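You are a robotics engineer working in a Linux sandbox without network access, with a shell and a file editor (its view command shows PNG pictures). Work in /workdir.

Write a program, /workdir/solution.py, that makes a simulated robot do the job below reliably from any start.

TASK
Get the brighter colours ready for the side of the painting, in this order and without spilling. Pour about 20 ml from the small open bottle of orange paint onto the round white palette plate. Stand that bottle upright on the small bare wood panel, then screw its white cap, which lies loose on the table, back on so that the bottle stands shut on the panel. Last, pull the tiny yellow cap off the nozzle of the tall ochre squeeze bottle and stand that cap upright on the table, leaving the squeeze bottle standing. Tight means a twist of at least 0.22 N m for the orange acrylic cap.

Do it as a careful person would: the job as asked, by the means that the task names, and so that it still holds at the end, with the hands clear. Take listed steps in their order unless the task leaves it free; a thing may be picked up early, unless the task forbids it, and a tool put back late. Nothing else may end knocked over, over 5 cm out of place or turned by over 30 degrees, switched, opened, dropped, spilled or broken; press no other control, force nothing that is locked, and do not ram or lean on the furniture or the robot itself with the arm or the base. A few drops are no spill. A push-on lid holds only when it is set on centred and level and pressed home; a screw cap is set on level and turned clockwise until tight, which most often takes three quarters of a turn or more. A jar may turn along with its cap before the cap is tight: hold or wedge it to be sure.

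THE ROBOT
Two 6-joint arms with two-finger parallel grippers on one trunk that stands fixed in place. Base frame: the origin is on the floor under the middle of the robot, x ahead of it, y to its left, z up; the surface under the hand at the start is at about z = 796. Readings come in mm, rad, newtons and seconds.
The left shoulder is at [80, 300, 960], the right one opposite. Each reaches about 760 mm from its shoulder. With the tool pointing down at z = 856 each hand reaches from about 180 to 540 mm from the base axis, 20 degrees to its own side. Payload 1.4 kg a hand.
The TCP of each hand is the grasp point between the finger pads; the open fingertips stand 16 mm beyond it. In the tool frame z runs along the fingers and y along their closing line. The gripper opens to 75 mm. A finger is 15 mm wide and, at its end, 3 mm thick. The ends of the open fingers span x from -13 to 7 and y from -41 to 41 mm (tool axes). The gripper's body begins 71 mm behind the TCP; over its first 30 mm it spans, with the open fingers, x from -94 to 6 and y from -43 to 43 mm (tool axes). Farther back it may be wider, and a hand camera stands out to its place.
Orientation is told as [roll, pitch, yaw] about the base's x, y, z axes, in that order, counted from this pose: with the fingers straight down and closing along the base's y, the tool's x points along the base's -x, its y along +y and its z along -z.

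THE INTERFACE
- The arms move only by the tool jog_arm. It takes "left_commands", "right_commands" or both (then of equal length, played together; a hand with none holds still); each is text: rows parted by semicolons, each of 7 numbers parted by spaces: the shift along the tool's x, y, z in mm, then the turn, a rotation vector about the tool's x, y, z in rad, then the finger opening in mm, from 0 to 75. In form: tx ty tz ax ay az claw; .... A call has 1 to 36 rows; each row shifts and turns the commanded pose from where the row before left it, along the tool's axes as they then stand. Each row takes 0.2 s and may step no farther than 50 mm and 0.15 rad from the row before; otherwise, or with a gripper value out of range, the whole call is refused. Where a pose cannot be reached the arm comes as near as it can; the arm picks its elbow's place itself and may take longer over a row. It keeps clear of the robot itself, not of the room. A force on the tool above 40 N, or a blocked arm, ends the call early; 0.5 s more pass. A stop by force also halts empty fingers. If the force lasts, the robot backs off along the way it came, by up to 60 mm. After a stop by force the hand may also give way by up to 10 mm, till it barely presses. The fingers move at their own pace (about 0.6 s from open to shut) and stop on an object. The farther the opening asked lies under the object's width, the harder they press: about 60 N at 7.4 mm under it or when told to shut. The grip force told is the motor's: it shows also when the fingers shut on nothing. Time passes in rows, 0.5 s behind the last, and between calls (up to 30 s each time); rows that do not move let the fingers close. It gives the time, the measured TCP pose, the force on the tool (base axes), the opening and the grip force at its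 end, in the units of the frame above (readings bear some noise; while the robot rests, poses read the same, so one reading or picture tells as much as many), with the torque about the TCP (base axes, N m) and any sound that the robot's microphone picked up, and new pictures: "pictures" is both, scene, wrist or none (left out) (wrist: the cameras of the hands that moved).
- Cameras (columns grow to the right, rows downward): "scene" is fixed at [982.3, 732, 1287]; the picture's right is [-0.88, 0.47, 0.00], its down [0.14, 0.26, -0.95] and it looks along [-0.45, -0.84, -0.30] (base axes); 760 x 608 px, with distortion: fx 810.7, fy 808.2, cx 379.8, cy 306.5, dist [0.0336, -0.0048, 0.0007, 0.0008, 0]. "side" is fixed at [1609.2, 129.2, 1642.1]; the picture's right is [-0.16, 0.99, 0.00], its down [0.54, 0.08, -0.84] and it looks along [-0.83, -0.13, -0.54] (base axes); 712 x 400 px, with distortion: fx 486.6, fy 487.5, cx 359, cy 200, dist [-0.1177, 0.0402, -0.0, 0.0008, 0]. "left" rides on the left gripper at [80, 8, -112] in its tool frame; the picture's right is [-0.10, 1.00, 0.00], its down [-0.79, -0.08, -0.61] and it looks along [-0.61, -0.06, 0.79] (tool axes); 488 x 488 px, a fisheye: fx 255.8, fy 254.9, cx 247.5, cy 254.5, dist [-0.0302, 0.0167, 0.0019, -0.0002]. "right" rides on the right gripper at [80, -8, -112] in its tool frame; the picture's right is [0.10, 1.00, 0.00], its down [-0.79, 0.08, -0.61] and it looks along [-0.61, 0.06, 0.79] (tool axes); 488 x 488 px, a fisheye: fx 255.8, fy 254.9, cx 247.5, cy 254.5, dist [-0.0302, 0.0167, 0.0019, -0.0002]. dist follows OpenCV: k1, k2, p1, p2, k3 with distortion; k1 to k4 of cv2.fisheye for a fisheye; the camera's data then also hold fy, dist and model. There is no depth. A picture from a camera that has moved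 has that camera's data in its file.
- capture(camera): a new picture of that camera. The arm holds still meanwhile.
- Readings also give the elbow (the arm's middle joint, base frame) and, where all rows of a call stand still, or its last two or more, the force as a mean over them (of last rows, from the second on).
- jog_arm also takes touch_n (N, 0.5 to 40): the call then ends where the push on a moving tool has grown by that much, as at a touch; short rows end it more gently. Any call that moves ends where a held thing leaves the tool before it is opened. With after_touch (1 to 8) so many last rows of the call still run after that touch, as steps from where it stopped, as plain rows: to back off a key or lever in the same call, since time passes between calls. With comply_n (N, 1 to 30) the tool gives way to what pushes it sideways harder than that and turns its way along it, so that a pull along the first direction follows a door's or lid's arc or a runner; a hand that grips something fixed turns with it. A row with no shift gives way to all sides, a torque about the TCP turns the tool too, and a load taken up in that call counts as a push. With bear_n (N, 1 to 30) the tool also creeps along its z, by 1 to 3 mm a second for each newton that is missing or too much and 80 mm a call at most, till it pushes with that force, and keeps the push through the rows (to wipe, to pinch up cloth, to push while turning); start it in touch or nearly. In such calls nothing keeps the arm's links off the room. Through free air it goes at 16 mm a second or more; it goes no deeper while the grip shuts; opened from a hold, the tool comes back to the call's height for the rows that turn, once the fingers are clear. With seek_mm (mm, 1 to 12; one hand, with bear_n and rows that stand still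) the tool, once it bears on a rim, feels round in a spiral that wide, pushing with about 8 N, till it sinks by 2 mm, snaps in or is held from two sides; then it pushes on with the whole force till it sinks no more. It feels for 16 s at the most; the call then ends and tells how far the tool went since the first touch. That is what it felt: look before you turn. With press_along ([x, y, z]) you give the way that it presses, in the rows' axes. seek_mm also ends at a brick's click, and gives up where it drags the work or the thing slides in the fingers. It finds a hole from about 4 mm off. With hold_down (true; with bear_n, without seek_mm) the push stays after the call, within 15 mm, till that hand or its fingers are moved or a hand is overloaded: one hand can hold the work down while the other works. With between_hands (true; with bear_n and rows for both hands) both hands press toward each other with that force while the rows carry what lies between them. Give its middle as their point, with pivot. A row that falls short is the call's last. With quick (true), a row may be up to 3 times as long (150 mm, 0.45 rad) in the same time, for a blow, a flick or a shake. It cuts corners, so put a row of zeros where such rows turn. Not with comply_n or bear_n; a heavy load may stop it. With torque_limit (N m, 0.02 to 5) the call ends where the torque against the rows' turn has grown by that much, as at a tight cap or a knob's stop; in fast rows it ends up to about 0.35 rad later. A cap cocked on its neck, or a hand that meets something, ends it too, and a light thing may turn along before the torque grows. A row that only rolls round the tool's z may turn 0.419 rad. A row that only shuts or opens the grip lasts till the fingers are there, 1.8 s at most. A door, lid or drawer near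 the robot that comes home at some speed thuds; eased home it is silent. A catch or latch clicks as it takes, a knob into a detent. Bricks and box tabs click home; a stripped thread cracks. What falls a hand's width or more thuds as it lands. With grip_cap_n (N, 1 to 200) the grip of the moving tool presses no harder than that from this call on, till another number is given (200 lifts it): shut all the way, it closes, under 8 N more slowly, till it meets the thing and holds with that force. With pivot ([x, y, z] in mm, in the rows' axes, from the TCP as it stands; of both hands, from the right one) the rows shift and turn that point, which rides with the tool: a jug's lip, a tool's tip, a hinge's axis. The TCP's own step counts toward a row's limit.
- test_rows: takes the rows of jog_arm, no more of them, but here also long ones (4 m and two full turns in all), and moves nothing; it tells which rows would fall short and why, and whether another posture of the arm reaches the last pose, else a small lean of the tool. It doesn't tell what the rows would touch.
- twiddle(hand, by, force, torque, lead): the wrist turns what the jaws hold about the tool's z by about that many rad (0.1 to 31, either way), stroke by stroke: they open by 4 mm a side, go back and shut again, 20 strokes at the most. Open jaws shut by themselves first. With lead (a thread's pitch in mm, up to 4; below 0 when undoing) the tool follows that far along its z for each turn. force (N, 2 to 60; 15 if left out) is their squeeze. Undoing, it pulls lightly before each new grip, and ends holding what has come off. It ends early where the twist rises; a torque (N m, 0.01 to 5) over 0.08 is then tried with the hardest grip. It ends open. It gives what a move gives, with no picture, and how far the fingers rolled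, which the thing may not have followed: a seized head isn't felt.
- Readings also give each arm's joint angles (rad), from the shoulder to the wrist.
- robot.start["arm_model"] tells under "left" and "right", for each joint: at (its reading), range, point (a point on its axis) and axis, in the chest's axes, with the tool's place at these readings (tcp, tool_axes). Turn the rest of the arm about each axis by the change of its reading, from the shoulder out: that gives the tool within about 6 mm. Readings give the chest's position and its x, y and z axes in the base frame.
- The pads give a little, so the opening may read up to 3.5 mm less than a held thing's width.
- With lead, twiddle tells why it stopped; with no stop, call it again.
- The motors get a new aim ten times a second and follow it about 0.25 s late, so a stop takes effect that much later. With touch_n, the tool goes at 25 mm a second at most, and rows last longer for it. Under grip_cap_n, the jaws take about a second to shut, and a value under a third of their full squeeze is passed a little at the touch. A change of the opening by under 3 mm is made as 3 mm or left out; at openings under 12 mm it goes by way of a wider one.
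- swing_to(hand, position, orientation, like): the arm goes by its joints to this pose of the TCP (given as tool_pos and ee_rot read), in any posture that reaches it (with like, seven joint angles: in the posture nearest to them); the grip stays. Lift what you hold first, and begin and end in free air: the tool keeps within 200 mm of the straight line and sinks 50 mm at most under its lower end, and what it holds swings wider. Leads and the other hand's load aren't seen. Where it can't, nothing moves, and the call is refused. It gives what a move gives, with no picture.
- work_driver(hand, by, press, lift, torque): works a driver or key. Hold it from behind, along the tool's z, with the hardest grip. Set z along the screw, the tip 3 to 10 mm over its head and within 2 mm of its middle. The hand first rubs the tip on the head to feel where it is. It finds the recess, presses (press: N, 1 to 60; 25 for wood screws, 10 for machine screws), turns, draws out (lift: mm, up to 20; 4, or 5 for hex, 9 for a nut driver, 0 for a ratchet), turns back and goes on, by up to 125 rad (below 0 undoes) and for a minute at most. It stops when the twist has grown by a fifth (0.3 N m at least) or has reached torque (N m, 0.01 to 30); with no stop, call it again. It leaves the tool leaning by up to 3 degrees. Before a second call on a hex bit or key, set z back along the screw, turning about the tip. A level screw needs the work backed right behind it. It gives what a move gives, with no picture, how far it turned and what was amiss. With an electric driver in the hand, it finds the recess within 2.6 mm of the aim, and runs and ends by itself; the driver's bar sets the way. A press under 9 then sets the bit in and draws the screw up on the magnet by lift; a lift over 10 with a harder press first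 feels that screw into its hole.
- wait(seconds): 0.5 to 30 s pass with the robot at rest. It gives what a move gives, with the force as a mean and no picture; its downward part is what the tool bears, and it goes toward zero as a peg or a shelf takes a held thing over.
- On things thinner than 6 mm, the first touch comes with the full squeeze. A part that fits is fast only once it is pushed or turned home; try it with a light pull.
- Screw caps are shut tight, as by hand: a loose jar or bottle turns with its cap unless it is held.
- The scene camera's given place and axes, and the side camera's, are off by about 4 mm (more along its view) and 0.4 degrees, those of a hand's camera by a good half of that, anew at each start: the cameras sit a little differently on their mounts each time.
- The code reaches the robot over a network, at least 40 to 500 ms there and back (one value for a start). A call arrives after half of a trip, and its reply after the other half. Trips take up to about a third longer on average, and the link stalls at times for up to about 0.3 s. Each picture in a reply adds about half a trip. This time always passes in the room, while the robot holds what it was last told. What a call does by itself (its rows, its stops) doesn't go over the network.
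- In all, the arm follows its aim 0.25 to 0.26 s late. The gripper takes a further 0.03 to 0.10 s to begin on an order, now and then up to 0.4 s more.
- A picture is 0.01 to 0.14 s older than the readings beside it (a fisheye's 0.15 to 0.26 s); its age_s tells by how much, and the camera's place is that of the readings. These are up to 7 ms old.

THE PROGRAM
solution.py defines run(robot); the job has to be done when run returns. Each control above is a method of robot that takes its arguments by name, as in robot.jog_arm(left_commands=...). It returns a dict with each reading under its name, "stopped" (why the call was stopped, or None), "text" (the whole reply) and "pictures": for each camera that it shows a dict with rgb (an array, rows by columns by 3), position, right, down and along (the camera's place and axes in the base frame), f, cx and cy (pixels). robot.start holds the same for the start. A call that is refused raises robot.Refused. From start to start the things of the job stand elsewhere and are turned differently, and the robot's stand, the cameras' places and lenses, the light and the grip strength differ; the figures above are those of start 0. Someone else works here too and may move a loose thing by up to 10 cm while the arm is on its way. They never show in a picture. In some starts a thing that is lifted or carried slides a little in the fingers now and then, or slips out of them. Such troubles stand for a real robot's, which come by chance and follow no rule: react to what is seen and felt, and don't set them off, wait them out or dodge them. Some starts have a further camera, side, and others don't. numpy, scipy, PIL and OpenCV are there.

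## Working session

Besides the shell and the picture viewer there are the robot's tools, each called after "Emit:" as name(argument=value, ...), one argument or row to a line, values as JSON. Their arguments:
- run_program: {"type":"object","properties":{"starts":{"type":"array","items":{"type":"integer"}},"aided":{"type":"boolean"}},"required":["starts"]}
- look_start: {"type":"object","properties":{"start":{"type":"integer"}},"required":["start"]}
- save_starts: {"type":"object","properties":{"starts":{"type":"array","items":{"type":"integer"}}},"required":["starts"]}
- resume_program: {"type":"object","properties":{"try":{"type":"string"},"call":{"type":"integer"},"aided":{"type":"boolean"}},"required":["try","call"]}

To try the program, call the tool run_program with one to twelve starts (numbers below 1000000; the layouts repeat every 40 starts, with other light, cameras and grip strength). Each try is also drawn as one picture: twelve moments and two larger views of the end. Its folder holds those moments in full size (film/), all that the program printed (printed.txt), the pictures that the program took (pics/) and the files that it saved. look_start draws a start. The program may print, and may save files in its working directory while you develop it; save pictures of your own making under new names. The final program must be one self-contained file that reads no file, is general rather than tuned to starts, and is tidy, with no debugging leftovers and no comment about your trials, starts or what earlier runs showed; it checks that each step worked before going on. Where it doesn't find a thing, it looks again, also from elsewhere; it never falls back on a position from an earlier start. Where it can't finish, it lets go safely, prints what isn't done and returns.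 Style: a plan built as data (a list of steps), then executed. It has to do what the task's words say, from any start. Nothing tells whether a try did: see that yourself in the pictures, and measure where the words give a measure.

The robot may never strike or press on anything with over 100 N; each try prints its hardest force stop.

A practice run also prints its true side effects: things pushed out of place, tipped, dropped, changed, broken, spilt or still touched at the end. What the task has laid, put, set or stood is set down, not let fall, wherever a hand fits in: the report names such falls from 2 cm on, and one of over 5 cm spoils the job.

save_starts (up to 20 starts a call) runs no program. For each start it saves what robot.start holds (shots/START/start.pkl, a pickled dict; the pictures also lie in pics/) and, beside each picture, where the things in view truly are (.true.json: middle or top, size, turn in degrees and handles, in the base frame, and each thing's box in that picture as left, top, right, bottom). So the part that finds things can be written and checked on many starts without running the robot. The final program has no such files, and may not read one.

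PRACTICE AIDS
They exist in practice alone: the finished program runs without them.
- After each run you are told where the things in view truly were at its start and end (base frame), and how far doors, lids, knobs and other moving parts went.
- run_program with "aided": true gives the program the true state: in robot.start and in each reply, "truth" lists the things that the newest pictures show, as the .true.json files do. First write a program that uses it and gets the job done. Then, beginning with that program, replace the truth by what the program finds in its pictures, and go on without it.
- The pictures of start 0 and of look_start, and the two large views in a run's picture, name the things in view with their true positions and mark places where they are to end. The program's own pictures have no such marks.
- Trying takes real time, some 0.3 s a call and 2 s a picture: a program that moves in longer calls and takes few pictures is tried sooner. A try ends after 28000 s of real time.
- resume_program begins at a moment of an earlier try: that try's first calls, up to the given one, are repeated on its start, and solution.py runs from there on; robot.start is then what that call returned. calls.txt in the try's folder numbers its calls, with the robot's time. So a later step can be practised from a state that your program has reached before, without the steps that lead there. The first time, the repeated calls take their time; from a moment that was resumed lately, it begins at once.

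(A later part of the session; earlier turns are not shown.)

```bash
cd /workdir && cat src/20_view.py src/30_shapes.py
```

```text
# ---------------------------------------------------------------- pictures

def sample(image, pixels):
    """The image's values at an array of (column, row) places."""
    flat = pixels.reshape(-1, 2).astype(np.float32)
    padded = np.vstack([flat, np.zeros((1024 - len(flat) % 1024, 2), np.float32)])
    values = cv2.remap(image, padded.reshape(-1, 1024, 2), None, cv2.INTER_LINEAR,
                       borderMode=cv2.BORDER_REPLICATE)
    return values.reshape((-1,) + image.shape[2:])[:len(flat)].reshape(
        pixels.shape[:-1] + image.shape[2:])


def white_gain(rgb):
    """Channel gains that make the picture's commonest pale colour neutral."""
    colours = cv2.blur(rgb, (5, 5)).reshape(-1, 3)[::7].astype(float) + 1
    logs = np.log(colours[(colours.min(1) > 60) & (colours.max(1) < 245)])
    logs -= logs.mean(1, keepdims=True)
    cast = np.zeros(3)
    for width in (0.15, 0.08, 0.06):
        near = logs[np.abs(logs - cast).max(1) < width]
        if len(near):
            cast = np.median(near, 0)
    return np.exp(-cast).astype(np.float32)


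class View:
    """One picture, with its lens, its camera's pose and maps of the colours that matter."""

    def __init__(self, name, picture):
        self.name, self.rgb = name, picture["rgb"]
        left, _, right = np.linalg.svd(
            np.column_stack([picture[axis] for axis in ("right", "down", "along")]))
        self.told = self.pose = pose(picture["position"], left @ right)
        self.focal = np.array([picture["f"], picture.get("fy", picture["f"])])
        self.centre = np.array([picture["cx"], picture["cy"]])
        self.dist = np.array(picture.get("dist", np.zeros(5)), float)
        self.fisheye = picture.get("model") == "fisheye"

        self.image = self.rgb.astype(np.float32) * white_gain(self.rgb)
        smooth = cv2.GaussianBlur(self.image, (0, 0), 0.8)
        hue, sat, value = cv2.split(cv2.cvtColor(smooth / 255, cv2.COLOR_RGB2HSV))
        hue, lit = np.where(hue > 300, hue - 360, hue), ramp(value, 0.06, 0.12)
        self.logs = np.log(smooth + 10)
        self.like = {
            "orange": band(hue, -2, 5, 22, 28) * ramp(sat, 0.3, 0.45) * lit,
            "ochre": band(hue, 37, 41, 56, 64) * ramp(sat, 0.2, 0.28) * lit,
            "wood": band(hue, 18, 24, 38, 42) * band(sat, 0.15, 0.23, 0.55, 0.7) * lit,
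            "blue": band(hue, 195, 205, 235, 250) * ramp(sat, 0.3, 0.45),
            "white": ramp(sat, 0.26, 0.18) * ramp(value, 0.2, 0.35),
        }

        self.clear = np.zeros(self.rgb.shape[:2], np.float32)
        self.clear[3:-3, 3:-3] = 1
        if self.fisheye:
            rows, columns = np.indices(self.clear.shape)
            self.clear *= np.hypot(columns - self.centre[0], rows - self.centre[1]) < 1.04 * self.focal[0]
        self.framed = self.clear.copy()

    @property
    def eye(self):
        return self.pose[:3, 3]

    def lens(self, local):
        """Pixels of points given in the camera's axes."""
        k = self.dist
        if self.fisheye:
            off = np.hypot(local[..., 0], local[..., 1]) + 1e-9
            angle = np.minimum(np.arctan2(off, local[..., 2]), 1.5)
            square = angle * angle
            gain = 1 + square * (k[0] + square * (k[1] + square * (k[2] + square * k[3])))
            return local[..., :2] * (angle * gain / off)[..., None] * self.focal + self.centre
        depth = np.maximum(local[..., 2], 1e-3)
        x, y = np.clip(local[..., 0] / depth, -1, 1), np.clip(local[..., 1] / depth, -1, 1)
        square = x * x + y * y
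        gain = 1 + square * (k[0] + square * (k[1] + square * k[4]))
        bent = np.stack([x * gain + 2 * k[2] * x * y + k[3] * (square + 2 * x * x),
                         y * gain + 2 * k[3] * x * y + k[2] * (square + 2 * y * y)], -1)
        return bent * self.focal + self.centre

    def pixel(self, points):
        return self.lens((np.asarray(points, float) - self.eye) @ self.pose[:3, :3])

    def ray(self, pixels):
        """Unit directions of pixels, in the base frame."""
        flat = (pixels - self.centre) / self.focal
        for _ in range(8):
            if self.fisheye:
                angle = np.linalg.norm(flat, axis=-1, keepdims=True)
                local = np.concatenate([flat * np.sinc(angle / np.pi), np.cos(angle)], -1)
            else:
                local = np.concatenate([flat, np.ones_like(flat[..., :1])], -1)
            flat = flat + (pixels - self.lens(local)) / self.focal
        return unit(local) @ self.pose[:3, :3].T

    def hide(self, points, rim=2):
        """Leave out of all later fits what lies in the convex outline of some points."""
        hull = cv2.convexHull(np.round(self.pixel(points)).astype(np.int32))
        cv2.fillConvexPoly(self.clear, hull, 0)
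        cv2.polylines(self.clear, [hull], True, 0, 2 * rim + 1)


Fit = namedtuple("Fit", "pose information share count")


def fit_room(view, span):
    """The turn of the room's straight lines as seen, up to span degrees off the base's axes."""
    grey = cv2.cvtColor(view.rgb, cv2.COLOR_RGB2GRAY).astype(np.float32)
    grey = np.clip(grey * 230 / np.percentile(grey, 98), 0, 255).astype(np.uint8)
    found = cv2.createLineSegmentDetector(cv2.LSD_REFINE_STD, 0.8, 0.6, 1.0).detect(grey)[0]
    if found is None:
        return None
    lines = found.reshape(-1, 2, 2).astype(float)
    length = np.linalg.norm(lines[:, 0] - lines[:, 1], axis=1)
    usable = (length > 9) & (sample(cv2.erode(view.clear, np.ones((7, 7))), lines.mean(1)) > 0.5)
    if usable.sum() < 10:
        return None
    ends, length = view.ray(lines[usable]), length[usable]
    normal, middle = unit(np.cross(ends[:, 0], ends[:, 1])), unit(ends.sum(1))
    leverage = np.maximum(np.sqrt(1 - middle ** 2), 0.2)

    steps = np.arange(-np.ceil(span), span + 0.1)
    turns = np.stack(np.meshgrid(steps, steps, steps), -1).reshape(-1, 3)
    turns = rot(np.radians(turns[np.linalg.norm(turns, axis=1) <= span]))
    misses = (np.abs(normal @ turns) / leverage).min(-1) / np.hypot(0.012, 0.3 / length)
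    axes = turns[(np.exp(-0.5 * misses ** 2) @ np.minimum(length, 60)).argmax()]

    index = np.arange(len(length))
    for noise in [0.006] * 5 + [0.003] * 10:
        sigma = np.hypot(noise, 0.25 / length)
        misses = normal @ axes / leverage
        nearest = np.abs(misses).argmin(1)
        miss = misses[index, nearest]
        slope = np.cross(axes.T[nearest], normal) / leverage[index, nearest, None]
        weight = (1 + (miss / sigma / 2) ** 2) ** -2 / sigma ** 2
        information = slope.T @ (slope * weight[:, None]) + np.eye(3) * 100
        axes = rot(-np.linalg.solve(information, slope.T @ (weight * miss))) @ axes
    full = np.eye(6) * 1e-8
    full[3:, 3:] = information / 4
    agree = np.abs(miss) < 2.5 * sigma
    return Fit(pose(axes=axes), full, agree.mean(), agree.sum())


def edge_strength(view, pixels, normals, reach, colour, plain):
    """How much like the edge of a thing the picture looks along each outward normal."""
    steps = np.arange(-reach - 2, reach + 2.01, 0.5)
    places = pixels[:, None] + steps[:, None] * normals[:, None]
    along = (normals[:, ::-1] * [1, -1])[:, None]
    values = 16 * np.sqrt(sum(sample(view.image, places + k * along) for k in (-1, 0, 1)) / 3 + 8)
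    change = np.zeros(values.shape[:2], np.float32)
    change[:, 1:-1] = ((values[:, 2:] - values[:, :-2]) ** 2).sum(-1)
    strength = (change / (cv2.blur(change, (13, 1)) + 40)) ** 2
    if colour in view.like and colour != "white":
        inside = sample(view.like[colour], places - 2 * normals[:, None])
        outside = sample(view.like[colour], places + 2.5 * normals[:, None])
        strength *= np.where(plain[:, None], 0.3, 0.04 + inside * (1 - 0.8 * outside))
    return steps, strength


def fit_outline(view, shape, guess, slack, reach=5.0):
    """Move a shape from a guessed pose, within slack, till its outline lies on edges."""
    prior = np.diag(np.r_[slack, 0.4] ** -2.0)
    place, swell = guess, 0.0
    for sigma in np.geomspace(reach, 0.7, 5):
        points, outward, plain = shape.outline(place, view.eye)
        seen = sample(view.framed if shape.own else view.clear, view.pixel(points)) > 0.5
        if seen.sum() < 8:
            return None
        points, outward, plain = points[seen], outward[seen], plain[seen]
        pixels = view.pixel(points)
        motion = np.stack([10 * (view.pixel(points + 0.1 * axis) - pixels) for axis in np.eye(3)], -1)
        tangents = np.einsum("nij,nj->ni", motion, np.cross(outward, unit(points - view.eye)))
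        normals = unit(tangents)[:, ::-1] * [1, -1]
        normals *= np.sign(np.einsum("ni,nij,nj->n", normals, motion, outward))[:, None]
        shift = np.einsum("ni,nij->nj", normals, motion)
        slope = np.column_stack([shift, np.cross(points - place[:3, 3], shift), np.ones(len(shift))])
        steps, strength = edge_strength(view, pixels + swell * normals, normals,
                                        int(3 * sigma + 2), shape.colour, plain)
        so_far, change = np.r_[difference(place, guess), swell], np.zeros(7)
        for _ in range(6):
            votes = strength * np.exp(-0.5 * ((steps - (slope @ change)[:, None]) / sigma) ** 2)
            support = votes.sum(1)
            weight = support / (support + 0.5) * 0.5 / sigma ** 4      # coarse passes trust the guess
            information = slope.T @ (slope * weight[:, None]) + prior
            wanted = votes @ steps / (support + 1e-9)
            change = np.linalg.solve(information, slope.T @ (weight * wanted) - prior @ so_far)
        place, swell = nudge(place, change[:6]), swell + change[6]
    good = support > 0.6
    information = inverse(inverse(information)[:6, :6])
    return Fit(place, information, good.sum() / max(seen.sum(), len(seen) / 2), good.sum())


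# ---------------------------------------------------------------- the things' shapes

class Shape:
    """Something with an outline; its origin is its middle."""
    own = False
    turns = (0,)

    def probes(self, eye):
        """Points to sample for a quick match, with the eye in the x z plane: inside and outside."""
        points, outward, plain = self.outline(pose(), eye)
        pick = np.flatnonzero(~plain)
        pick = pick[np.argsort(np.arctan2(points[pick, 1], points[pick, 2] - points[pick, 0]))]
        pick = pick[::max(1, len(pick) // 32)]
        depth = np.clip(self.radius / 6, 1.5, 8) * outward[pick]
        return np.stack([points[pick] - depth, points[pick] + depth])

    def match(self, view, pixels):
        """How well each pair of probes suits the shape, from -1 to 1."""
        inside, outside = sample(view.like[self.colour], pixels)
        if self.colour != "white":
            return inside - outside
        step = np.subtract(*sample(view.logs, pixels))
        cooler = np.clip((step[..., 2] - step[..., 1]) / 0.05, -1, 1)
        return inside * (ramp(step[..., 1], 0.02, 0.12) + cooler * outside) / 2


class Turned(Shape):
    """A solid of revolution about z, from its profile of (height, radius)."""

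    def __init__(self, colour, profile, spacing, plain=()):
        self.colour, self.spacing, self.plain = colour, spacing, plain
        self.profile = np.array(profile, float)
        self.height, self.radius = self.profile.max(0)

    def radius_at(self, height):
        heights = self.profile[:, 0] + np.arange(len(self.profile)) * 1e-4
        return np.interp(height, heights, self.profile[:, 1], left=-1, right=-1)

    def outline(self, place, eye):
        """Points on the outline seen from eye, their outward normals, and which lack the colour."""
        axis = place[:3, 2]
        foot = place[:3, 3] - axis * self.height / 2
        eye_height = (eye - foot) @ axis
        toward = unit(eye - foot - eye_height * axis)
        distance = (eye - foot) @ toward
        rows = []
        for (low, r0), (high, r1) in zip(self.profile[:-1], self.profile[1:]):
            if high - low < 1.5:
                continue
            flare = (r1 - r0) / (high - low)
            spacing = self.spacing / (2 if r0 < 0.7 * self.radius else 1)
            count = max(1, round(np.hypot(high - low, r1 - r0) / spacing))
            for share in (np.arange(count) + 0.5) / count:
                height, radius = low + share * (high - low), r0 + share * (r1 - r0)
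                cosine = (radius + flare * (eye_height - height)) / (distance + 1e-9)
                if abs(cosine) < 1:
                    rows += [(height, radius, side * np.arccos(cosine), flare, 0) for side in (-1, 1)]
        for height, radius in self.profile:
            count = max(12, int(8 * radius / self.spacing))
            rows += [(height, radius, (k + 0.5) * 2 * np.pi / count, 0, 1) for k in range(count)]
        height, radius, angle, flare, ring = np.array(rows).T
        radial = np.cos(angle)[:, None] * toward + np.sin(angle)[:, None] * np.cross(axis, toward)
        points = foot + height[:, None] * axis + radius[:, None] * radial
        across = np.cross(points - eye, np.cross(axis, radial))
        across *= np.sign((across * radial).sum(1))[:, None]
        outward = unit(np.where(ring[:, None] > 0, across, radial - flare[:, None] * axis))

        depths = np.linspace(-1, 1, 81)
        depths *= np.abs(depths) * self.radius * 3
        free = np.ones(len(points), bool)
        for gap in np.array([1, 4]) * max(0.15, self.radius * 0.006):
            beside = points + gap * outward
            line = (beside - foot)[:, None] + depths[:, None] * unit(beside - eye)[:, None]
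            along = line @ axis
            off = np.sqrt(np.maximum((line * line).sum(-1) - along * along, 0))
            free &= ~(off < self.radius_at(along)).any(1)
        free |= self.creases(height, eye_height)
        plain = np.zeros(len(points), bool)
        for low, high in self.plain:
            plain |= (height > low) & (height <= high)
        return points[free], outward[free], plain[free]

    def creases(self, height, eye_height):
        """Which rim points show as edges though they lie within the outline."""
        return False

    def hull(self, place):
        ring = np.array([level(heading) for heading in range(0, 360, 20)])
        return carry(place, np.vstack([radius * ring + (height - self.height / 2) * UP
                                       for height, radius in self.profile]))


class Lid(Turned):
    """A white cap: an even, bright, cool disc over a darker wall, on a pale ground."""

    def creases(self, height, eye_height):
        return (height == self.height) & (eye_height > 2 * self.height)

    def probes(self, eye):
        ring = np.array([level(heading) for heading in range(15, 360, 30)])
        top = UP * self.height / 2
        wall = np.array([level(heading) for heading in np.linspace(-50, 50, 12)])
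        return np.stack([top + 0.75 * self.radius * ring, top + 1.25 * self.radius * ring,
                         self.radius * wall - top / 3, 2.3 * self.radius * ring - top])

    def match(self, view, pixels):
        disc, beside, wall, ground = sample(view.logs, pixels)
        step = disc - beside
        brighter = band(step[..., 1], -0.02, 0.08, 0.8, 1.2)
        cooler = np.clip((disc - ground) @ [0, -20, 20], -1, 1)
        shaded = ramp(np.median(ground[..., 1], 1, keepdims=True) - wall[..., 1], -0.05, 0.1)
        uneven = np.abs(disc[..., 1] - np.median(disc[..., 1], 1, keepdims=True))
        dark = ramp(disc[..., 1] - ground[..., 1], 0.6, 1)
        white = sample(view.like["white"], pixels[0])
        return white * (brighter + cooler + shaded) / 3 - np.minimum(3 * uneven, 1) - dark / 2


def polyline(corners, spacing):
    """Evenly spread points along a chain of corners, and the chain's direction at each."""
    points, tangents = [], []
    for a, b in zip(corners[:-1], corners[1:]):
        count = max(1, round(np.linalg.norm(b - a) / spacing))
        points += [a + (b - a) * (k + 0.5) / count for k in range(count)]
        tangents += [unit(b - a)] * count
    return np.array(points), np.array(tangents)


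class Board(Shape):
    """A flat rectangular board."""
    turns = range(0, 180, 10)

    def __init__(self, colour, width, length, height):
        self.colour, self.height, self.radius = colour, height, min(width, length) / 2
        signs = np.array([(1, 1, 1), (-1, 1, 1), (-1, -1, 1), (1, -1, 1), (1, 1, 1)])
        self.corners = signs * [width / 2, length / 2, height / 2]

    def outline(self, place, eye):
        points, tangents = polyline(carry(place, self.corners), 6)
        outward = np.cross(tangents, place[:3, 2])
        facing = ((eye - points) * outward).sum(1) > 0
        return points - facing[:, None] * self.height * place[:3, 2], outward, np.zeros_like(facing)

    def probes(self, eye):
        return super().probes(UP * 1e3)


class Fingers(Shape):
    """The ends of the two fingers as their own hand's camera sees them; the origin is the TCP."""
    own, colour = True, "black"
    EDGE = np.array([(-28.8, 0, -19), (-5.8, 0, 15.1), (5.2, 0, 16.2),
                     (5.6, 3.4, 15.6), (6.2, 6.8, -11.6), (6.7, 19, -41.6)], float)

    def __init__(self, opening):
        self.opening = opening

    def outline(self, place, eye):
        points, outward = [], []
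        for side in (1, -1):
            corners = carry(place, (self.EDGE + [0, self.opening / 2, 0]) * [1, side, 1])
            along, tangents = polyline(corners, 2)
            points.append(along)
            outward.append(side * unit(np.cross(tangents, along - eye)))
        points = np.vstack(points)
        return points, np.vstack(outward), np.zeros(len(points), bool)

    def hulls(self, place):
        """Convex point sets that cover the fingers and the gripper's body."""
        tip = np.vstack([self.EDGE[:5], (6, 0, -12)])
        root = np.vstack([self.EDGE[[0, 4]], (-25, 0, -12), (6, 0, -12), (6, 0, -60),
                          (6, 27, -58), (6, 27, -68), (-60, 0, -62)])
        sets = [(part + [0, self.opening / 2, 0]) * [1, side, 1]
                for part in (tip, root) for side in (1, -1)]
        sets.append([(7, y, z) for y in (-50, -25, 0, 25, 50) for z in (-65, -96)])
        sets.append([(-20, y, z) for y in (-30, 30) for z in (-90, -130, -180)])
        return [carry(place, points) for points in sets]


BOTTLE = Turned("orange", [(0, 21), (4, 23.8), (92, 23.8), (96.5, 22.3), (114.5, 13.3), (114.5, 14.7),
                           (116.7, 14.7), (116.7, 11.8), (133, 11.8)],
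                4, plain=[(13, 40), (56, 80), (113, 117)])
SQUEEZE_PROFILE = [(0, 29.6), (3.2, 31.5), (144, 31.5), (154.5, 26.3), (158.6, 23.2), (165.5, 13),
                   (165.5, 14.5), (179.2, 14.5), (179.2, 9), (183.9, 8), (188, 4.9), (199.5, 3.3)]
SQUEEZE = Turned("ochre", SQUEEZE_PROFILE + [(199.5, 4.3), (210.3, 4.4)], 6, plain=[(158, 178)])
CAP = Lid("white", [(0, 15), (16, 15)], 2.5)
TIP = Turned("ochre", [(0, 4.3), (10.8, 4.4)], 1)
PLATE = Turned("white", [(0, 122.5), (3, 122.5)], 12)
ROLL = Turned("white", [(0, 40), (279, 40)], 9)
PAIL = Turned("blue", [(0, 72), (112, 88)], 9, plain=[(105, 112)])
PANEL = Board("wood", 127, 152, 9)


def likeness(view, shape, places):
    """For a shape standing at each place (x, y, z, turn): how well it matches the picture."""
    scores = np.zeros(len(places))
    toward = view.eye - places[:, :3]
    distance = np.linalg.norm(toward, axis=1)
    heading = places[:, 3] if len(shape.turns) > 1 else np.arctan2(toward[:, 1], toward[:, 0])
    groups = np.round(7 * np.arcsin(toward[:, 2] / distance)) + 100 * np.round(2 * np.log(distance))
    for group in np.unique(groups):
        index = np.flatnonzero(groups == group)
        probes = shape.probes(np.array([np.hypot(*toward[index, :2].T).mean(), 0, toward[index, 2].mean()]))
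        turn = rot(-heading[index, None] * UP)
        pixels = view.pixel(places[index, None, :3] + probes[:, None] @ turn)
        seen = sample(view.clear, pixels[:2]).prod(0)
        scores[index] = (shape.match(view, pixels) * seen).sum(1) / np.maximum(seen.sum(1), 0.7 * seen.shape[1] + 1)
    return scores


def search(view, shape, floor, centre, radius, tries=4):
    """Fits of a shape that stands at height floor near centre, as (merit, fit), the best first."""
    steps = np.arange(-radius, radius, np.clip(shape.radius / 5, 2, 10))
    x, y, turn = (v.ravel() for v in np.meshgrid(centre[0] + steps, centre[1] + steps, np.radians(shape.turns)))
    places = np.column_stack([x, y, 0 * x + floor + shape.height / 2, turn])
    size = view.focal[0] * shape.radius / np.linalg.norm(places[:, :3] - view.eye, axis=1)
    usable = (np.abs(view.pixel(places[:, :3]) - view.centre) < view.centre + size[:, None]).all(1)
    usable &= (size > 5) & (size < view.focal[0]) & (np.hypot(x - centre[0], y - centre[1]) < radius)
    places, found = places[usable], []
    scores = likeness(view, shape, places)
    for _ in range(tries):
        if not len(scores) or scores.max() < 0.1:
            break
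        best = scores.argmax()
        guess = pose(places[best, :3], rot(places[best, 3] * UP))
        fit = fit_outline(view, shape, guess, spread([25, 25, 8], [1, 1, 10]), 4)
        if fit:
            found.append((scores[best] + fit.share, fit))
        scores[np.linalg.norm(places[:, :3] - places[best, :3], axis=1) < min(2 * shape.radius, 50)] = -1
    return sorted(found, key=lambda entry: -entry[0])
```

Emit:
run_program(
  starts=[104,120,105,116,129,132,117,101],
  aided=true,
)

```text
start 104: the program ran to its end; ended at 243 s after 139 calls; force stops 0; side effects: none; picture: runs/020_start104/film.png
truly, at the start (base frame, mm): orange acrylic bottle middle [730.0, -95.0, 871.0], turned 59.0 degrees; palette plate middle [598.0, -500.0, 816.0], turned -180.0 degrees; bare wood panel middle [550.0, -218.0, 804.0], turned 13.0 degrees; yellow paint squeeze bottle middle [488.0, -355.0, 903.0], turned 180.0 degrees; orange acrylic cap middle [440.0, -200.0, 808.0], turned -180.0 degrees; paper towel roll middle [387.0, -391.0, 939.0], turned 180.0 degrees; roll's loose sheet middle [352.0, -389.0, 940.0], its own corners [[393.0, -432.0, 801.0], [362.0, -336.0, 800.0], [369.0, -326.0, 1076.0], [404.0, -426.0, 1078.0]], 7% lying open; nozzle cap middle [488.0, -355.0, 1005.0], turned 180.0 degrees; black flat brush middle [349.0, -522.0, 902.0], turned -3.0 degrees; wide wash brush middle [345.0, -545.0, 901.0], turned -10.0 degrees; water pail middle [402.0, -550.0, 856.0], turned 180.0 degrees
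truly, at the end (base frame, mm): orange acrylic bottle middle [546.0, -194.0, 875.0], turned -8.0 degrees; palette plate middle [598.0, -500.0, 816.0], turned -180.0 degrees; bare wood panel middle [550.0, -219.0, 804.0], turned 13.0 degrees; yellow paint squeeze bottle middle [488.0, -355.0, 903.0], turned 180.0 degrees; nozzle cap middle [488.0, -355.0, 1005.0], turned 180.0 degrees; orange acrylic cap middle [546.0, -194.0, 939.0], turned 84.0 degrees; paper towel roll middle [387.0, -391.0, 939.0], turned 180.0 degrees; roll's loose sheet middle [352.0, -389.0, 940.0], its own corners [[393.0, -432.0, 801.0], [362.0, -336.0, 800.0], [369.0, -326.0, 1076.0], [404.0, -426.0, 1078.0]], 7% lying open; black flat brush middle [349.0, -522.0, 902.0], turned -3.0 degrees; wide wash brush middle [345.0, -545.0, 901.0], turned -10.0 degrees; water pail middle [402.0, -550.0, 856.0], turned 180.0 degrees
truly, parts that move: teal spray bottle trigger turns from 0 (shut) to 18 (open) degrees: -0 at the start, -0 to -0 on the way, -0 at the end
About 19 ml of paint lie on the plate.
  (call 121) Could not screw the white cap tight: the cap is not on the neck.
  (call 123) Could not take the white cap: there is no room to reach the cap.
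  (call 125) Could not take the white cap: there is no room to reach the cap.
  (call 127) Could not take the white cap: there is no room to reach the cap.
  (call 129) Could not take the white cap: there is no room to reach the cap.
  (call 131) Could not take the white cap: there is no room to reach the cap.
Not done: take the white cap; set the white cap on the neck; screw the white cap tight; let go of the bottle; pull the yellow cap off; stand the yellow cap on the table; take the hands away.

start 120: the program ran to its end; ended at 359 s after 197 calls; force stops 0; side effects: none; picture: runs/020_start120/film.png
truly, at the start (base frame, mm): orange acrylic bottle middle [470.0, -20.0, 871.0], turned -90.0 degrees; palette plate middle [750.0, -152.0, 816.0], turned -90.0 degrees; bare wood panel middle [429.0, -190.0, 804.0], turned -93.0 degrees; yellow paint squeeze bottle middle [557.0, -169.0, 903.0], turned 179.0 degrees; orange acrylic cap middle [450.0, -310.0, 808.0], turned -90.0 degrees; green flat brush middle [402.0, 407.0, 810.0], turned 28.0 degrees; nozzle cap middle [557.0, -169.0, 1005.0], turned 179.0 degrees; taped painting middle [620.0, 208.0, 802.0], turned -92.0 degrees; paper towel roll middle [641.0, -363.0, 939.0], turned -90.0 degrees; roll's loose sheet middle [639.0, -398.0, 940.0], its own corners [[682.0, -357.0, 801.0], [586.0, -388.0, 800.0], [577.0, -379.0, 1076.0], [676.0, -346.0, 1078.0]], 7% lying open; black pencil middle [555.0, 538.0, 804.0], turned 4.0 degrees; red tube plug middle [496.0, 596.0, 810.0], turned 12.0 degrees; clear brush guard middle [567.0, 582.0, 806.0], turned 13.0 degrees; gesso jar lid middle [438.0, 638.0, 829.0], turned -90.0 degrees; gesso jar middle [438.0, 638.0, 816.0],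 turned -90.0 degrees; brown pointed brush middle [573.0, 614.0, 808.0], turned -168.0 degrees
truly, at the end (base frame, mm): orange acrylic bottle middle [420.0, -193.0, 875.0], turned -97.0 degrees; palette plate middle [750.0, -152.0, 816.0], turned -90.0 degrees; bare wood panel middle [430.0, -190.0, 804.0], turned -93.0 degrees; yellow paint squeeze bottle middle [556.0, -169.0, 903.0], turned 179.0 degrees; orange acrylic cap middle [420.0, -193.0, 937.0], turned 3.0 degrees; nozzle cap middle [453.0, -310.0, 805.0], turned -139.0 degrees; green flat brush middle [402.0, 407.0, 810.0], turned 28.0 degrees; paper towel roll middle [641.0, -363.0, 939.0], turned -90.0 degrees; roll's loose sheet middle [639.0, -398.0, 940.0], its own corners [[682.0, -357.0, 801.0], [586.0, -388.0, 800.0], [577.0, -379.0, 1076.0], [676.0, -346.0, 1078.0]], 7% lying open; taped painting middle [620.0, 208.0, 802.0], turned -92.0 degrees; black pencil middle [555.0, 538.0, 804.0], turned 4.0 degrees; red tube plug middle [496.0, 596.0, 810.0], turned 12.0 degrees; gesso jar lid middle [438.0, 638.0, 829.0], turned -90.0 degrees; clear brush guard middle [567.0, 582.0, 806.0], turned 13.0 degrees; gesso jar middle [438.0, 638.0, 816.0], turned -90.0 degrees; black flat brush middle [772.0, -401.0, 902.0], turned 87.0 degrees
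truly, parts that move: pail's wire loop turns from 0 (shut) to 85 (open) degrees: -0 at the start, -0 to -0 on the way, -0 at the end
About 19 ml of paint lie on the plate.
The white cap is tight: it stood a twist of 1.06 N m.
All done.

start 105: the program ran to its end; ended at 63 s after 51 calls; force stops 0; side effects: orange acrylic tipped; orange acrylic is still touched; picture: runs/020_start105/film.png
truly, at the start (base frame, mm): orange acrylic bottle middle [470.0, -20.0, 871.0], turned -90.0 degrees; palette plate middle [750.0, -152.0, 816.0], turned -90.0 degrees; bare wood panel middle [440.0, -185.0, 804.0], turned 0.0 degrees; yellow paint squeeze bottle middle [569.0, -155.0, 903.0], turned -72.0 degrees; orange acrylic cap middle [450.0, -310.0, 808.0], turned -90.0 degrees; green flat brush middle [402.0, 407.0, 810.0], turned 28.0 degrees; nozzle cap middle [569.0, -155.0, 1005.0], turned -72.0 degrees; taped painting middle [620.0, 208.0, 802.0], turned -92.0 degrees; paper towel roll middle [641.0, -363.0, 939.0], turned -90.0 degrees; roll's loose sheet middle [639.0, -398.0, 940.0], its own corners [[682.0, -357.0, 801.0], [586.0, -388.0, 800.0], [577.0, -379.0, 1076.0], [676.0, -346.0, 1078.0]], 7% lying open; black pencil middle [555.0, 538.0, 804.0], turned 4.0 degrees; red tube plug middle [496.0, 596.0, 810.0], turned 12.0 degrees; clear brush guard middle [567.0, 582.0, 806.0], turned 13.0 degrees; gesso jar lid middle [438.0, 638.0, 829.0], turned -90.0 degrees; gesso jar middle [438.0, 638.0, 816.0], turned -90.0 degrees; brown pointed brush middle [573.0, 614.0, 808.0], turned -168.0 degrees
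truly, at the end (base frame, mm): orange acrylic bottle middle [753.0, -116.0, 923.0], turned -141.0 degrees; palette plate middle [750.0, -152.0, 816.0], turned -90.0 degrees; bare wood panel middle [440.0, -185.0, 804.0], turned 0.0 degrees; yellow paint squeeze bottle middle [569.0, -155.0, 903.0], turned -72.0 degrees; green flat brush middle [402.0, 407.0, 810.0], turned 28.0 degrees; nozzle cap middle [569.0, -155.0, 1005.0], turned -72.0 degrees; water pail middle [800.0, -348.0, 856.0], turned -90.0 degrees; taped painting middle [620.0, 208.0, 802.0], turned -92.0 degrees; pail's wire loop middle [895.0, -343.0, 898.0], turned to -0.0 degrees (shut 0.0, open 85.0); paper towel roll middle [641.0, -363.0, 939.0], turned -90.0 degrees; wide wash brush middle [795.0, -405.0, 901.0], turned 80.0 degrees; black flat brush middle [772.0, -401.0, 902.0], turned 87.0 degrees; black pencil middle [555.0, 538.0, 804.0], turned 4.0 degrees; roll's loose sheet middle [639.0, -398.0, 940.0], its own corners [[682.0, -357.0, 801.0], [586.0, -388.0, 800.0], [577.0, -379.0, 1076.0], [676.0, -346.0, 1078.0]], 7% lying open; red tube plug middle [496.0, 596.0, 810.0], turned 12.0 degrees; teal spray bottle trigger middle [1070.0, -218.0, 899.0], turned to -0.0 degrees (shut 0.0, open 18.0)
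truly, parts that move: pail's wire loop turns from 0 (shut) to 85 (open) degrees: -0 at the start, -0 to -0 on the way, -0 at the end; teal spray bottle trigger turns from 0 (shut) to 18 (open) degrees: -0 at the start, -0 to -0 on the way, -0 at the end
  (call 33) Could not pour 20 ml on the plate: there is no room to pour.
  (call 36) Could not pour 20 ml on the plate: there is no room to pour.
  (call 39) Could not pour 20 ml on the plate: there is no room to pour.
  (call 42) Could not pour 20 ml on the plate: there is no room to pour.
  (call 45) Could not pour 20 ml on the plate: there is no room to pour.
  (call 48) Could not pour 20 ml on the plate: there is no room to pour.
Could not let go safely: no clear way for the right arm.
Not done: pour 20 ml on the plate; stand the bottle on the panel; hold the bottle with the left hand; take the white cap; set the white cap on the neck; screw the white cap tight; let go of the bottle; pull the yellow cap off; stand the yellow cap on the table; take the hands away.

start 116: the program ran to its end; ended at 395 s after 225 calls; force stops 0; side effects: none; picture: runs/020_start116/film.png
truly, at the start (base frame, mm): orange acrylic bottle middle [520.0, -20.0, 871.0], turned -90.0 degrees; palette plate middle [800.0, -152.0, 816.0], turned -90.0 degrees; bare wood panel middle [570.0, -176.0, 804.0], turned 98.0 degrees; yellow paint squeeze bottle middle [587.0, -344.0, 903.0], turned 13.0 degrees; orange acrylic cap middle [500.0, -310.0, 808.0], turned -90.0 degrees; green flat brush middle [452.0, 407.0, 810.0], turned 28.0 degrees; nozzle cap middle [587.0, -344.0, 1005.0], turned 13.0 degrees; taped painting middle [670.0, 208.0, 802.0], turned -92.0 degrees; paper towel roll middle [691.0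, -363.0, 939.0], turned -90.0 degrees; roll's loose sheet middle [689.0, -398.0, 940.0], its own corners [[732.0, -357.0, 801.0], [636.0, -388.0, 800.0], [627.0, -379.0, 1076.0], [726.0, -346.0, 1078.0]], 7% lying open; black pencil middle [605.0, 538.0, 804.0], turned 4.0 degrees; red tube plug middle [546.0, 596.0, 810.0], turned 12.0 degrees; gesso jar lid middle [488.0, 638.0, 829.0], turned -90.0 degrees; gesso jar middle [488.0, 638.0, 816.0], turned -90.0 degrees; clear brush guard middle [617.0, 582.0, 806.0], turned 13.0 degrees; brown pointed brush middle [623.0, 614.0, 808.0], turned -168.0 degrees
truly, at the end (base frame, mm): orange acrylic bottle middle [539.0, -143.0, 875.0], turned -158.0 degrees; palette plate middle [800.0, -152.0, 816.0], turned -90.0 degrees; bare wood panel middle [572.0, -174.0, 804.0], turned 97.0 degrees; yellow paint squeeze bottle middle [587.0, -344.0, 903.0], turned 13.0 degrees; green flat brush middle [452.0, 407.0, 810.0], turned 28.0 degrees; orange acrylic cap middle [539.0, -143.0, 940.0], turned -42.0 degrees; nozzle cap middle [587.0, -344.0, 1005.0], turned 13.0 degrees; taped painting middle [670.0, 208.0, 802.0], turned -92.0 degrees; black pencil middle [605.0, 538.0, 804.0], turned 4.0 degrees; red tube plug middle [546.0, 596.0, 810.0], turned 12.0 degrees; gesso jar lid middle [488.0, 638.0, 829.0], turned -90.0 degrees; gesso jar middle [488.0, 638.0, 816.0], turned -90.0 degrees; clear brush guard middle [617.0, 582.0, 806.0], turned 13.0 degrees; brown pointed brush middle [623.0, 614.0, 808.0], turned -168.0 degrees; clear brush tube middle [621.0, 613.0, 810.0], turned 12.0 degrees; paper towel roll middle [691.0, -363.0, 939.0], turned -90.0 degrees
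truly, parts that move: pail's wire loop turns from 0 (shut) to 85 (open) degrees: -0 at the start, -0 to -0 on the way, -0 at the end
About 19 ml of paint lie on the plate.
  (call 161) Could not set the white cap on the neck: the cap did not sink over the neck.
  (call 197) Could not screw the white cap tight: the cap is not on the neck.
  (call 214) Could not take the white cap: there is no room to reach the cap.
  (call 215) Could not take the white cap: there is no room to reach the cap.
  (call 216) Could not take the white cap: there is no room to reach the cap.
  (call 217) Could not take the white cap: there is no room to reach the cap.
Not done: take the white cap; set the white cap on the neck; screw the white cap tight; let go of the bottle; pull the yellow cap off; stand the yellow cap on the table; take the hands away.

start 129: the program ran to its end; ended at 403 s after 218 calls; force stops 0; side effects: none; picture: runs/020_start129/film.png
truly, at the start (base frame, mm): orange acrylic bottle middle [403.0, 18.0, 871.0], turned -56.0 degrees; palette plate middle [800.0, -152.0, 816.0], turned -90.0 degrees; bare wood panel middle [527.0, -205.0, 804.0], turned 91.0 degrees; yellow paint squeeze bottle middle [655.0, -262.0, 903.0], turned -90.0 degrees; orange acrylic cap middle [500.0, -310.0, 808.0], turned -90.0 degrees; green flat brush middle [452.0, 407.0, 810.0], turned 28.0 degrees; nozzle cap middle [655.0, -262.0, 1005.0], turned -90.0 degrees; taped painting middle [670.0, 208.0, 802.0], turned -92.0 degrees; paper towel roll middle [691.0, -363.0, 939.0], turned -90.0 degrees; roll's loose sheet middle [689.0, -398.0, 940.0], its own corners [[732.0, -357.0, 801.0], [636.0, -388.0, 800.0], [627.0, -379.0, 1076.0], [726.0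, -346.0, 1078.0]], 7% lying open; black pencil middle [605.0, 538.0, 804.0], turned 4.0 degrees; red tube plug middle [546.0, 596.0, 810.0], turned 12.0 degrees; gesso jar lid middle [488.0, 638.0, 829.0], turned -90.0 degrees; gesso jar middle [488.0, 638.0, 816.0], turned -90.0 degrees; clear brush guard middle [617.0, 582.0, 806.0], turned 13.0 degrees; brown pointed brush middle [623.0, 614.0, 808.0], turned -168.0 degrees
truly, at the end (base frame, mm): orange acrylic bottle middle [521.0, -193.0, 875.0], turned -170.0 degrees; palette plate middle [800.0, -152.0, 816.0], turned -90.0 degrees; bare wood panel middle [527.0, -205.0, 804.0], turned 91.0 degrees; yellow paint squeeze bottle middle [654.0, -263.0, 903.0], turned -90.0 degrees; orange acrylic cap middle [521.0, -193.0, 937.0], turned 17.0 degrees; nozzle cap middle [500.0, -313.0, 805.0], turned -10.0 degrees; green flat brush middle [452.0, 407.0, 810.0], turned 28.0 degrees; paper towel roll middle [691.0, -363.0, 939.0], turned -90.0 degrees; roll's loose sheet middle [689.0, -398.0, 940.0], its own corners [[732.0, -357.0, 801.0], [636.0, -388.0, 800.0], [627.0, -379.0, 1076.0], [726.0, -346.0, 1078.0]], 7% lying open; taped painting middle [670.0, 208.0, 802.0], turned -92.0 degrees; black pencil middle [605.0, 538.0, 804.0], turned 4.0 degrees; red tube plug middle [546.0, 596.0, 810.0], turned 12.0 degrees; gesso jar middle [488.0, 638.0, 816.0], turned -90.0 degrees; clear brush guard middle [617.0, 582.0, 806.0], turned 13.0 degrees; brown pointed brush middle [623.0, 614.0, 808.0], turned -168.0 degrees; clear brush tube middle [621.0, 613.0, 810.0], turned 12.0 degrees
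truly, parts that move: pail's wire loop turns from 0 (shut) to 85 (open) degrees: -0 at the start, -0 to -0 on the way, -0 at the end
About 21 ml of paint lie on the plate.
The white cap is tight: it stood a twist of 0.97 N m.
All done.

start 132: the program ran to its end; ended at 362 s after 208 calls; force stops 0; side effects: none; picture: runs/020_start132/film.png
truly, at the start (base frame, mm): orange acrylic bottle middle [520.0, -20.0, 871.0], turned -90.0 degrees; palette plate middle [800.0, -152.0, 816.0], turned -90.0 degrees; bare wood panel middle [480.0, -185.0, 804.0], turned 169.0 degrees; yellow paint squeeze bottle middle [634.0, -222.0, 903.0], turned -175.0 degrees; orange acrylic cap middle [500.0, -310.0, 808.0], turned -90.0 degrees; green flat brush middle [452.0, 407.0, 810.0], turned 28.0 degrees; nozzle cap middle [634.0, -222.0, 1005.0], turned -175.0 degrees; taped painting middle [670.0, 208.0, 802.0], turned -92.0 degrees; paper towel roll middle [691.0, -363.0, 939.0], turned -90.0 degrees; roll's loose sheet middle [689.0, -398.0, 940.0], its own corners [[732.0, -357.0, 801.0], [636.0, -388.0, 800.0], [627.0, -379.0, 1076.0], [726.0, -346.0, 1078.0]], 7% lying open; black pencil middle [605.0, 538.0, 804.0], turned 4.0 degrees; red tube plug middle [546.0, 596.0, 810.0], turned 12.0 degrees; gesso jar lid middle [488.0, 638.0, 829.0], turned -90.0 degrees; gesso jar middle [488.0, 638.0, 816.0], turned -90.0 degrees; clear brush guard middle [617.0, 582.0, 806.0], turned 13.0 degrees; brown pointed brush middle [623.0, 614.0, 808.0], turned -168.0 degrees
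truly, at the end (base frame, mm): orange acrylic bottle middle [487.0, -182.0, 875.0], turned -91.0 degrees; palette plate middle [800.0, -152.0, 816.0], turned -90.0 degrees; bare wood panel middle [481.0, -185.0, 804.0], turned 169.0 degrees; yellow paint squeeze bottle middle [634.0, -222.0, 903.0], turned -176.0 degrees; orange acrylic cap middle [487.0, -182.0, 937.0], turned 34.0 degrees; nozzle cap middle [494.0, -319.0, 805.0], turned -120.0 degrees; green flat brush middle [452.0, 407.0, 810.0], turned 28.0 degrees; paper towel roll middle [691.0, -363.0, 939.0], turned -90.0 degrees; roll's loose sheet middle [689.0, -398.0, 940.0], its own corners [[732.0, -357.0, 801.0], [636.0, -388.0, 800.0], [627.0, -379.0, 1076.0], [726.0, -346.0, 1078.0]], 7% lying open; taped painting middle [670.0, 208.0, 802.0], turned -92.0 degrees; black pencil middle [605.0, 538.0, 804.0], turned 4.0 degrees; red tube plug middle [546.0, 596.0, 810.0], turned 12.0 degrees; gesso jar middle [488.0, 638.0, 816.0], turned -90.0 degrees; clear brush guard middle [617.0, 582.0, 806.0], turned 13.0 degrees; brown pointed brush middle [623.0, 614.0, 808.0], turned -168.0 degrees; clear brush tube middle [621.0, 613.0, 810.0], turned 12.0 degrees
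truly, parts that move: pail's wire loop turns from 0 (shut) to 85 (open) degrees: -0 at the start, -0 to -0 on the way, -0 at the end
About 19 ml of paint lie on the plate.
The white cap is tight: it stood a twist of 0.89 N m.
All done.

start 117: the program ran to its end; ended at 393 s after 207 calls; force stops 0; side effects: none; picture: runs/020_start117/film.png
truly, at the start (base frame, mm): orange acrylic bottle middle [403.0, -7.0, 871.0], turned -64.0 degrees; palette plate middle [800.0, -202.0, 816.0], turned -90.0 degrees; bare wood panel middle [490.0, -235.0, 804.0], turned 0.0 degrees; yellow paint squeeze bottle middle [620.0, -238.0, 903.0], turned 109.0 degrees; green flat brush middle [452.0, 357.0, 810.0], turned 28.0 degrees; orange acrylic cap middle [500.0, -360.0, 808.0], turned -90.0 degrees; nozzle cap middle [620.0, -238.0, 1005.0], turned 109.0 degrees; black pencil middle [605.0, 488.0, 804.0], turned 4.0 degrees; red tube plug middle [546.0, 546.0, 810.0], turned 12.0 degrees; gesso jar lid middle [488.0, 588.0, 829.0], turned -90.0 degrees; gesso jar middle [488.0, 588.0, 816.0], turned -90.0 degrees; taped painting middle [670.0, 158.0, 802.0], turned -92.0 degrees; paper towel roll middle [691.0, -413.0, 939.0], turned -90.0 degrees; clear brush guard middle [617.0, 532.0, 806.0], turned 13.0 degrees; roll's loose sheet middle [689.0, -448.0, 940.0], its own corners [[732.0, -407.0, 801.0], [636.0, -438.0, 800.0], [627.0, -429.0, 1076.0], [726.0, -396.0, 1078.0]], 7% lying open; brown pointed brush middle [623.0, 564.0, 808.0], turned -168.0 degrees
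truly, at the end (base frame, mm): orange acrylic bottle middle [484.0, -209.0, 875.0], turned -92.0 degrees; palette plate middle [800.0, -202.0, 816.0], turned -90.0 degrees; bare wood panel middle [491.0, -235.0, 804.0], turned 0.0 degrees; yellow paint squeeze bottle middle [619.0, -238.0, 903.0], turned 109.0 degrees; orange acrylic cap middle [484.0, -209.0, 937.0], turned 42.0 degrees; green flat brush middle [452.0, 357.0, 810.0], turned 28.0 degrees; nozzle cap middle [496.0, -365.0, 805.0], turned 141.0 degrees; paper towel roll middle [691.0, -413.0, 939.0], turned -90.0 degrees; roll's loose sheet middle [689.0, -448.0, 940.0], its own corners [[732.0, -407.0, 801.0], [636.0, -438.0, 800.0], [627.0, -429.0, 1076.0], [726.0, -396.0, 1078.0]], 7% lying open; black pencil middle [605.0, 488.0, 804.0], turned 4.0 degrees; gesso jar lid middle [488.0, 588.0, 829.0], turned -90.0 degrees; red tube plug middle [546.0, 546.0, 810.0], turned 12.0 degrees; gesso jar middle [488.0, 588.0, 816.0], turned -90.0 degrees; taped painting middle [670.0, 158.0, 802.0], turned -92.0 degrees; clear brush guard middle [617.0, 532.0, 806.0], turned 13.0 degrees; brown pointed brush middle [623.0, 564.0, 808.0], turned -168.0 degrees
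truly, parts that move: pail's wire loop turns from 0 (shut) to 85 (open) degrees: -0 at the start, -0 to -0 on the way, -0 at the end
  (call 21) Could not take the orange bottle: the right arm was stopped: stopped in row 7 (right hand): the held thing left the tool; the commanded pose is now the measured one.
About 18 ml of paint lie on the plate.
The white cap is tight: it stood a twist of 0.68 N m.
All done.

start 101: the program ran to its end; ended at 369 s after 215 calls; force stops 0; side effects: none; picture: runs/020_start101/film.png
truly, at the start (base frame, mm): orange acrylic bottle middle [470.0, -20.0, 871.0], turned -90.0 degrees; palette plate middle [750.0, -152.0, 816.0], turned -90.0 degrees; bare wood panel middle [459.0, -174.0, 804.0], turned 83.0 degrees; yellow paint squeeze bottle middle [557.0, -304.0, 903.0], turned 90.0 degrees; orange acrylic cap middle [450.0, -310.0, 808.0], turned -90.0 degrees; green flat brush middle [402.0, 407.0, 810.0], turned 28.0 degrees; nozzle cap middle [557.0, -304.0, 1005.0], turned 90.0 degrees; taped painting middle [620.0, 208.0, 802.0], turned -92.0 degrees; paper towel roll middle [641.0, -363.0, 939.0], turned -90.0 degrees; roll's loose sheet middle [639.0, -398.0, 940.0], its own corners [[682.0, -357.0, 801.0], [586.0, -388.0, 800.0], [577.0, -379.0, 1076.0], [676.0, -346.0, 1078.0]], 7% lying open; black pencil middle [555.0, 538.0, 804.0], turned 4.0 degrees; red tube plug middle [496.0, 596.0, 810.0], turned 12.0 degrees; clear brush guard middle [567.0, 582.0, 806.0], turned 13.0 degrees; gesso jar lid middle [438.0, 638.0, 829.0], turned -90.0 degrees; gesso jar middle [438.0, 638.0, 816.0], turned -90.0 degrees; brown pointed brush middle [573.0, 614.0, 808.0], turned -168.0 degrees
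truly, at the end (base frame, mm): orange acrylic bottle middle [467.0, -177.0, 875.0], turned 154.0 degrees; palette plate middle [750.0, -152.0, 816.0], turned -90.0 degrees; bare wood panel middle [460.0, -174.0, 804.0], turned 83.0 degrees; yellow paint squeeze bottle middle [557.0, -304.0, 903.0], turned 90.0 degrees; orange acrylic cap middle [467.0, -177.0, 937.0], turned 96.0 degrees; nozzle cap middle [458.0, -314.0, 805.0], turned 153.0 degrees; green flat brush middle [402.0, 407.0, 810.0], turned 28.0 degrees; paper towel roll middle [641.0, -363.0, 939.0], turned -90.0 degrees; roll's loose sheet middle [639.0, -398.0, 940.0], its own corners [[682.0, -357.0, 801.0], [586.0, -388.0, 800.0], [577.0, -379.0, 1076.0], [676.0, -346.0, 1078.0]], 7% lying open; taped painting middle [620.0, 208.0, 802.0], turned -92.0 degrees; black pencil middle [555.0, 538.0, 804.0], turned 4.0 degrees; black flat brush middle [772.0, -401.0, 902.0], turned 87.0 degrees; clear brush guard middle [567.0, 582.0, 806.0], turned 13.0 degrees; wide wash brush middle [795.0, -405.0, 901.0], turned 80.0 degrees; brown pointed brush middle [573.0, 614.0, 808.0], turned -168.0 degrees; clear brush tube middle [571.0, 613.0, 810.0], turned 12.0 degrees
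truly, parts that move: pail's wire loop turns from 0 (shut) to 85 (open) degrees: -0 at the start, -0 to -0 on the way, -0 at the end; teal spray bottle trigger turns from 0 (shut) to 18 (open) degrees: -0 at the start, -0 to -0 on the way, -0 at the end
  (call 19) Could not take the orange bottle: the right arm was stopped: stopped in row 7 (right hand): the held thing left the tool; the commanded pose is now the measured one.
About 20 ml of paint lie on the plate.
The white cap is tight: it stood a twist of 0.64 N m.
All done.
```

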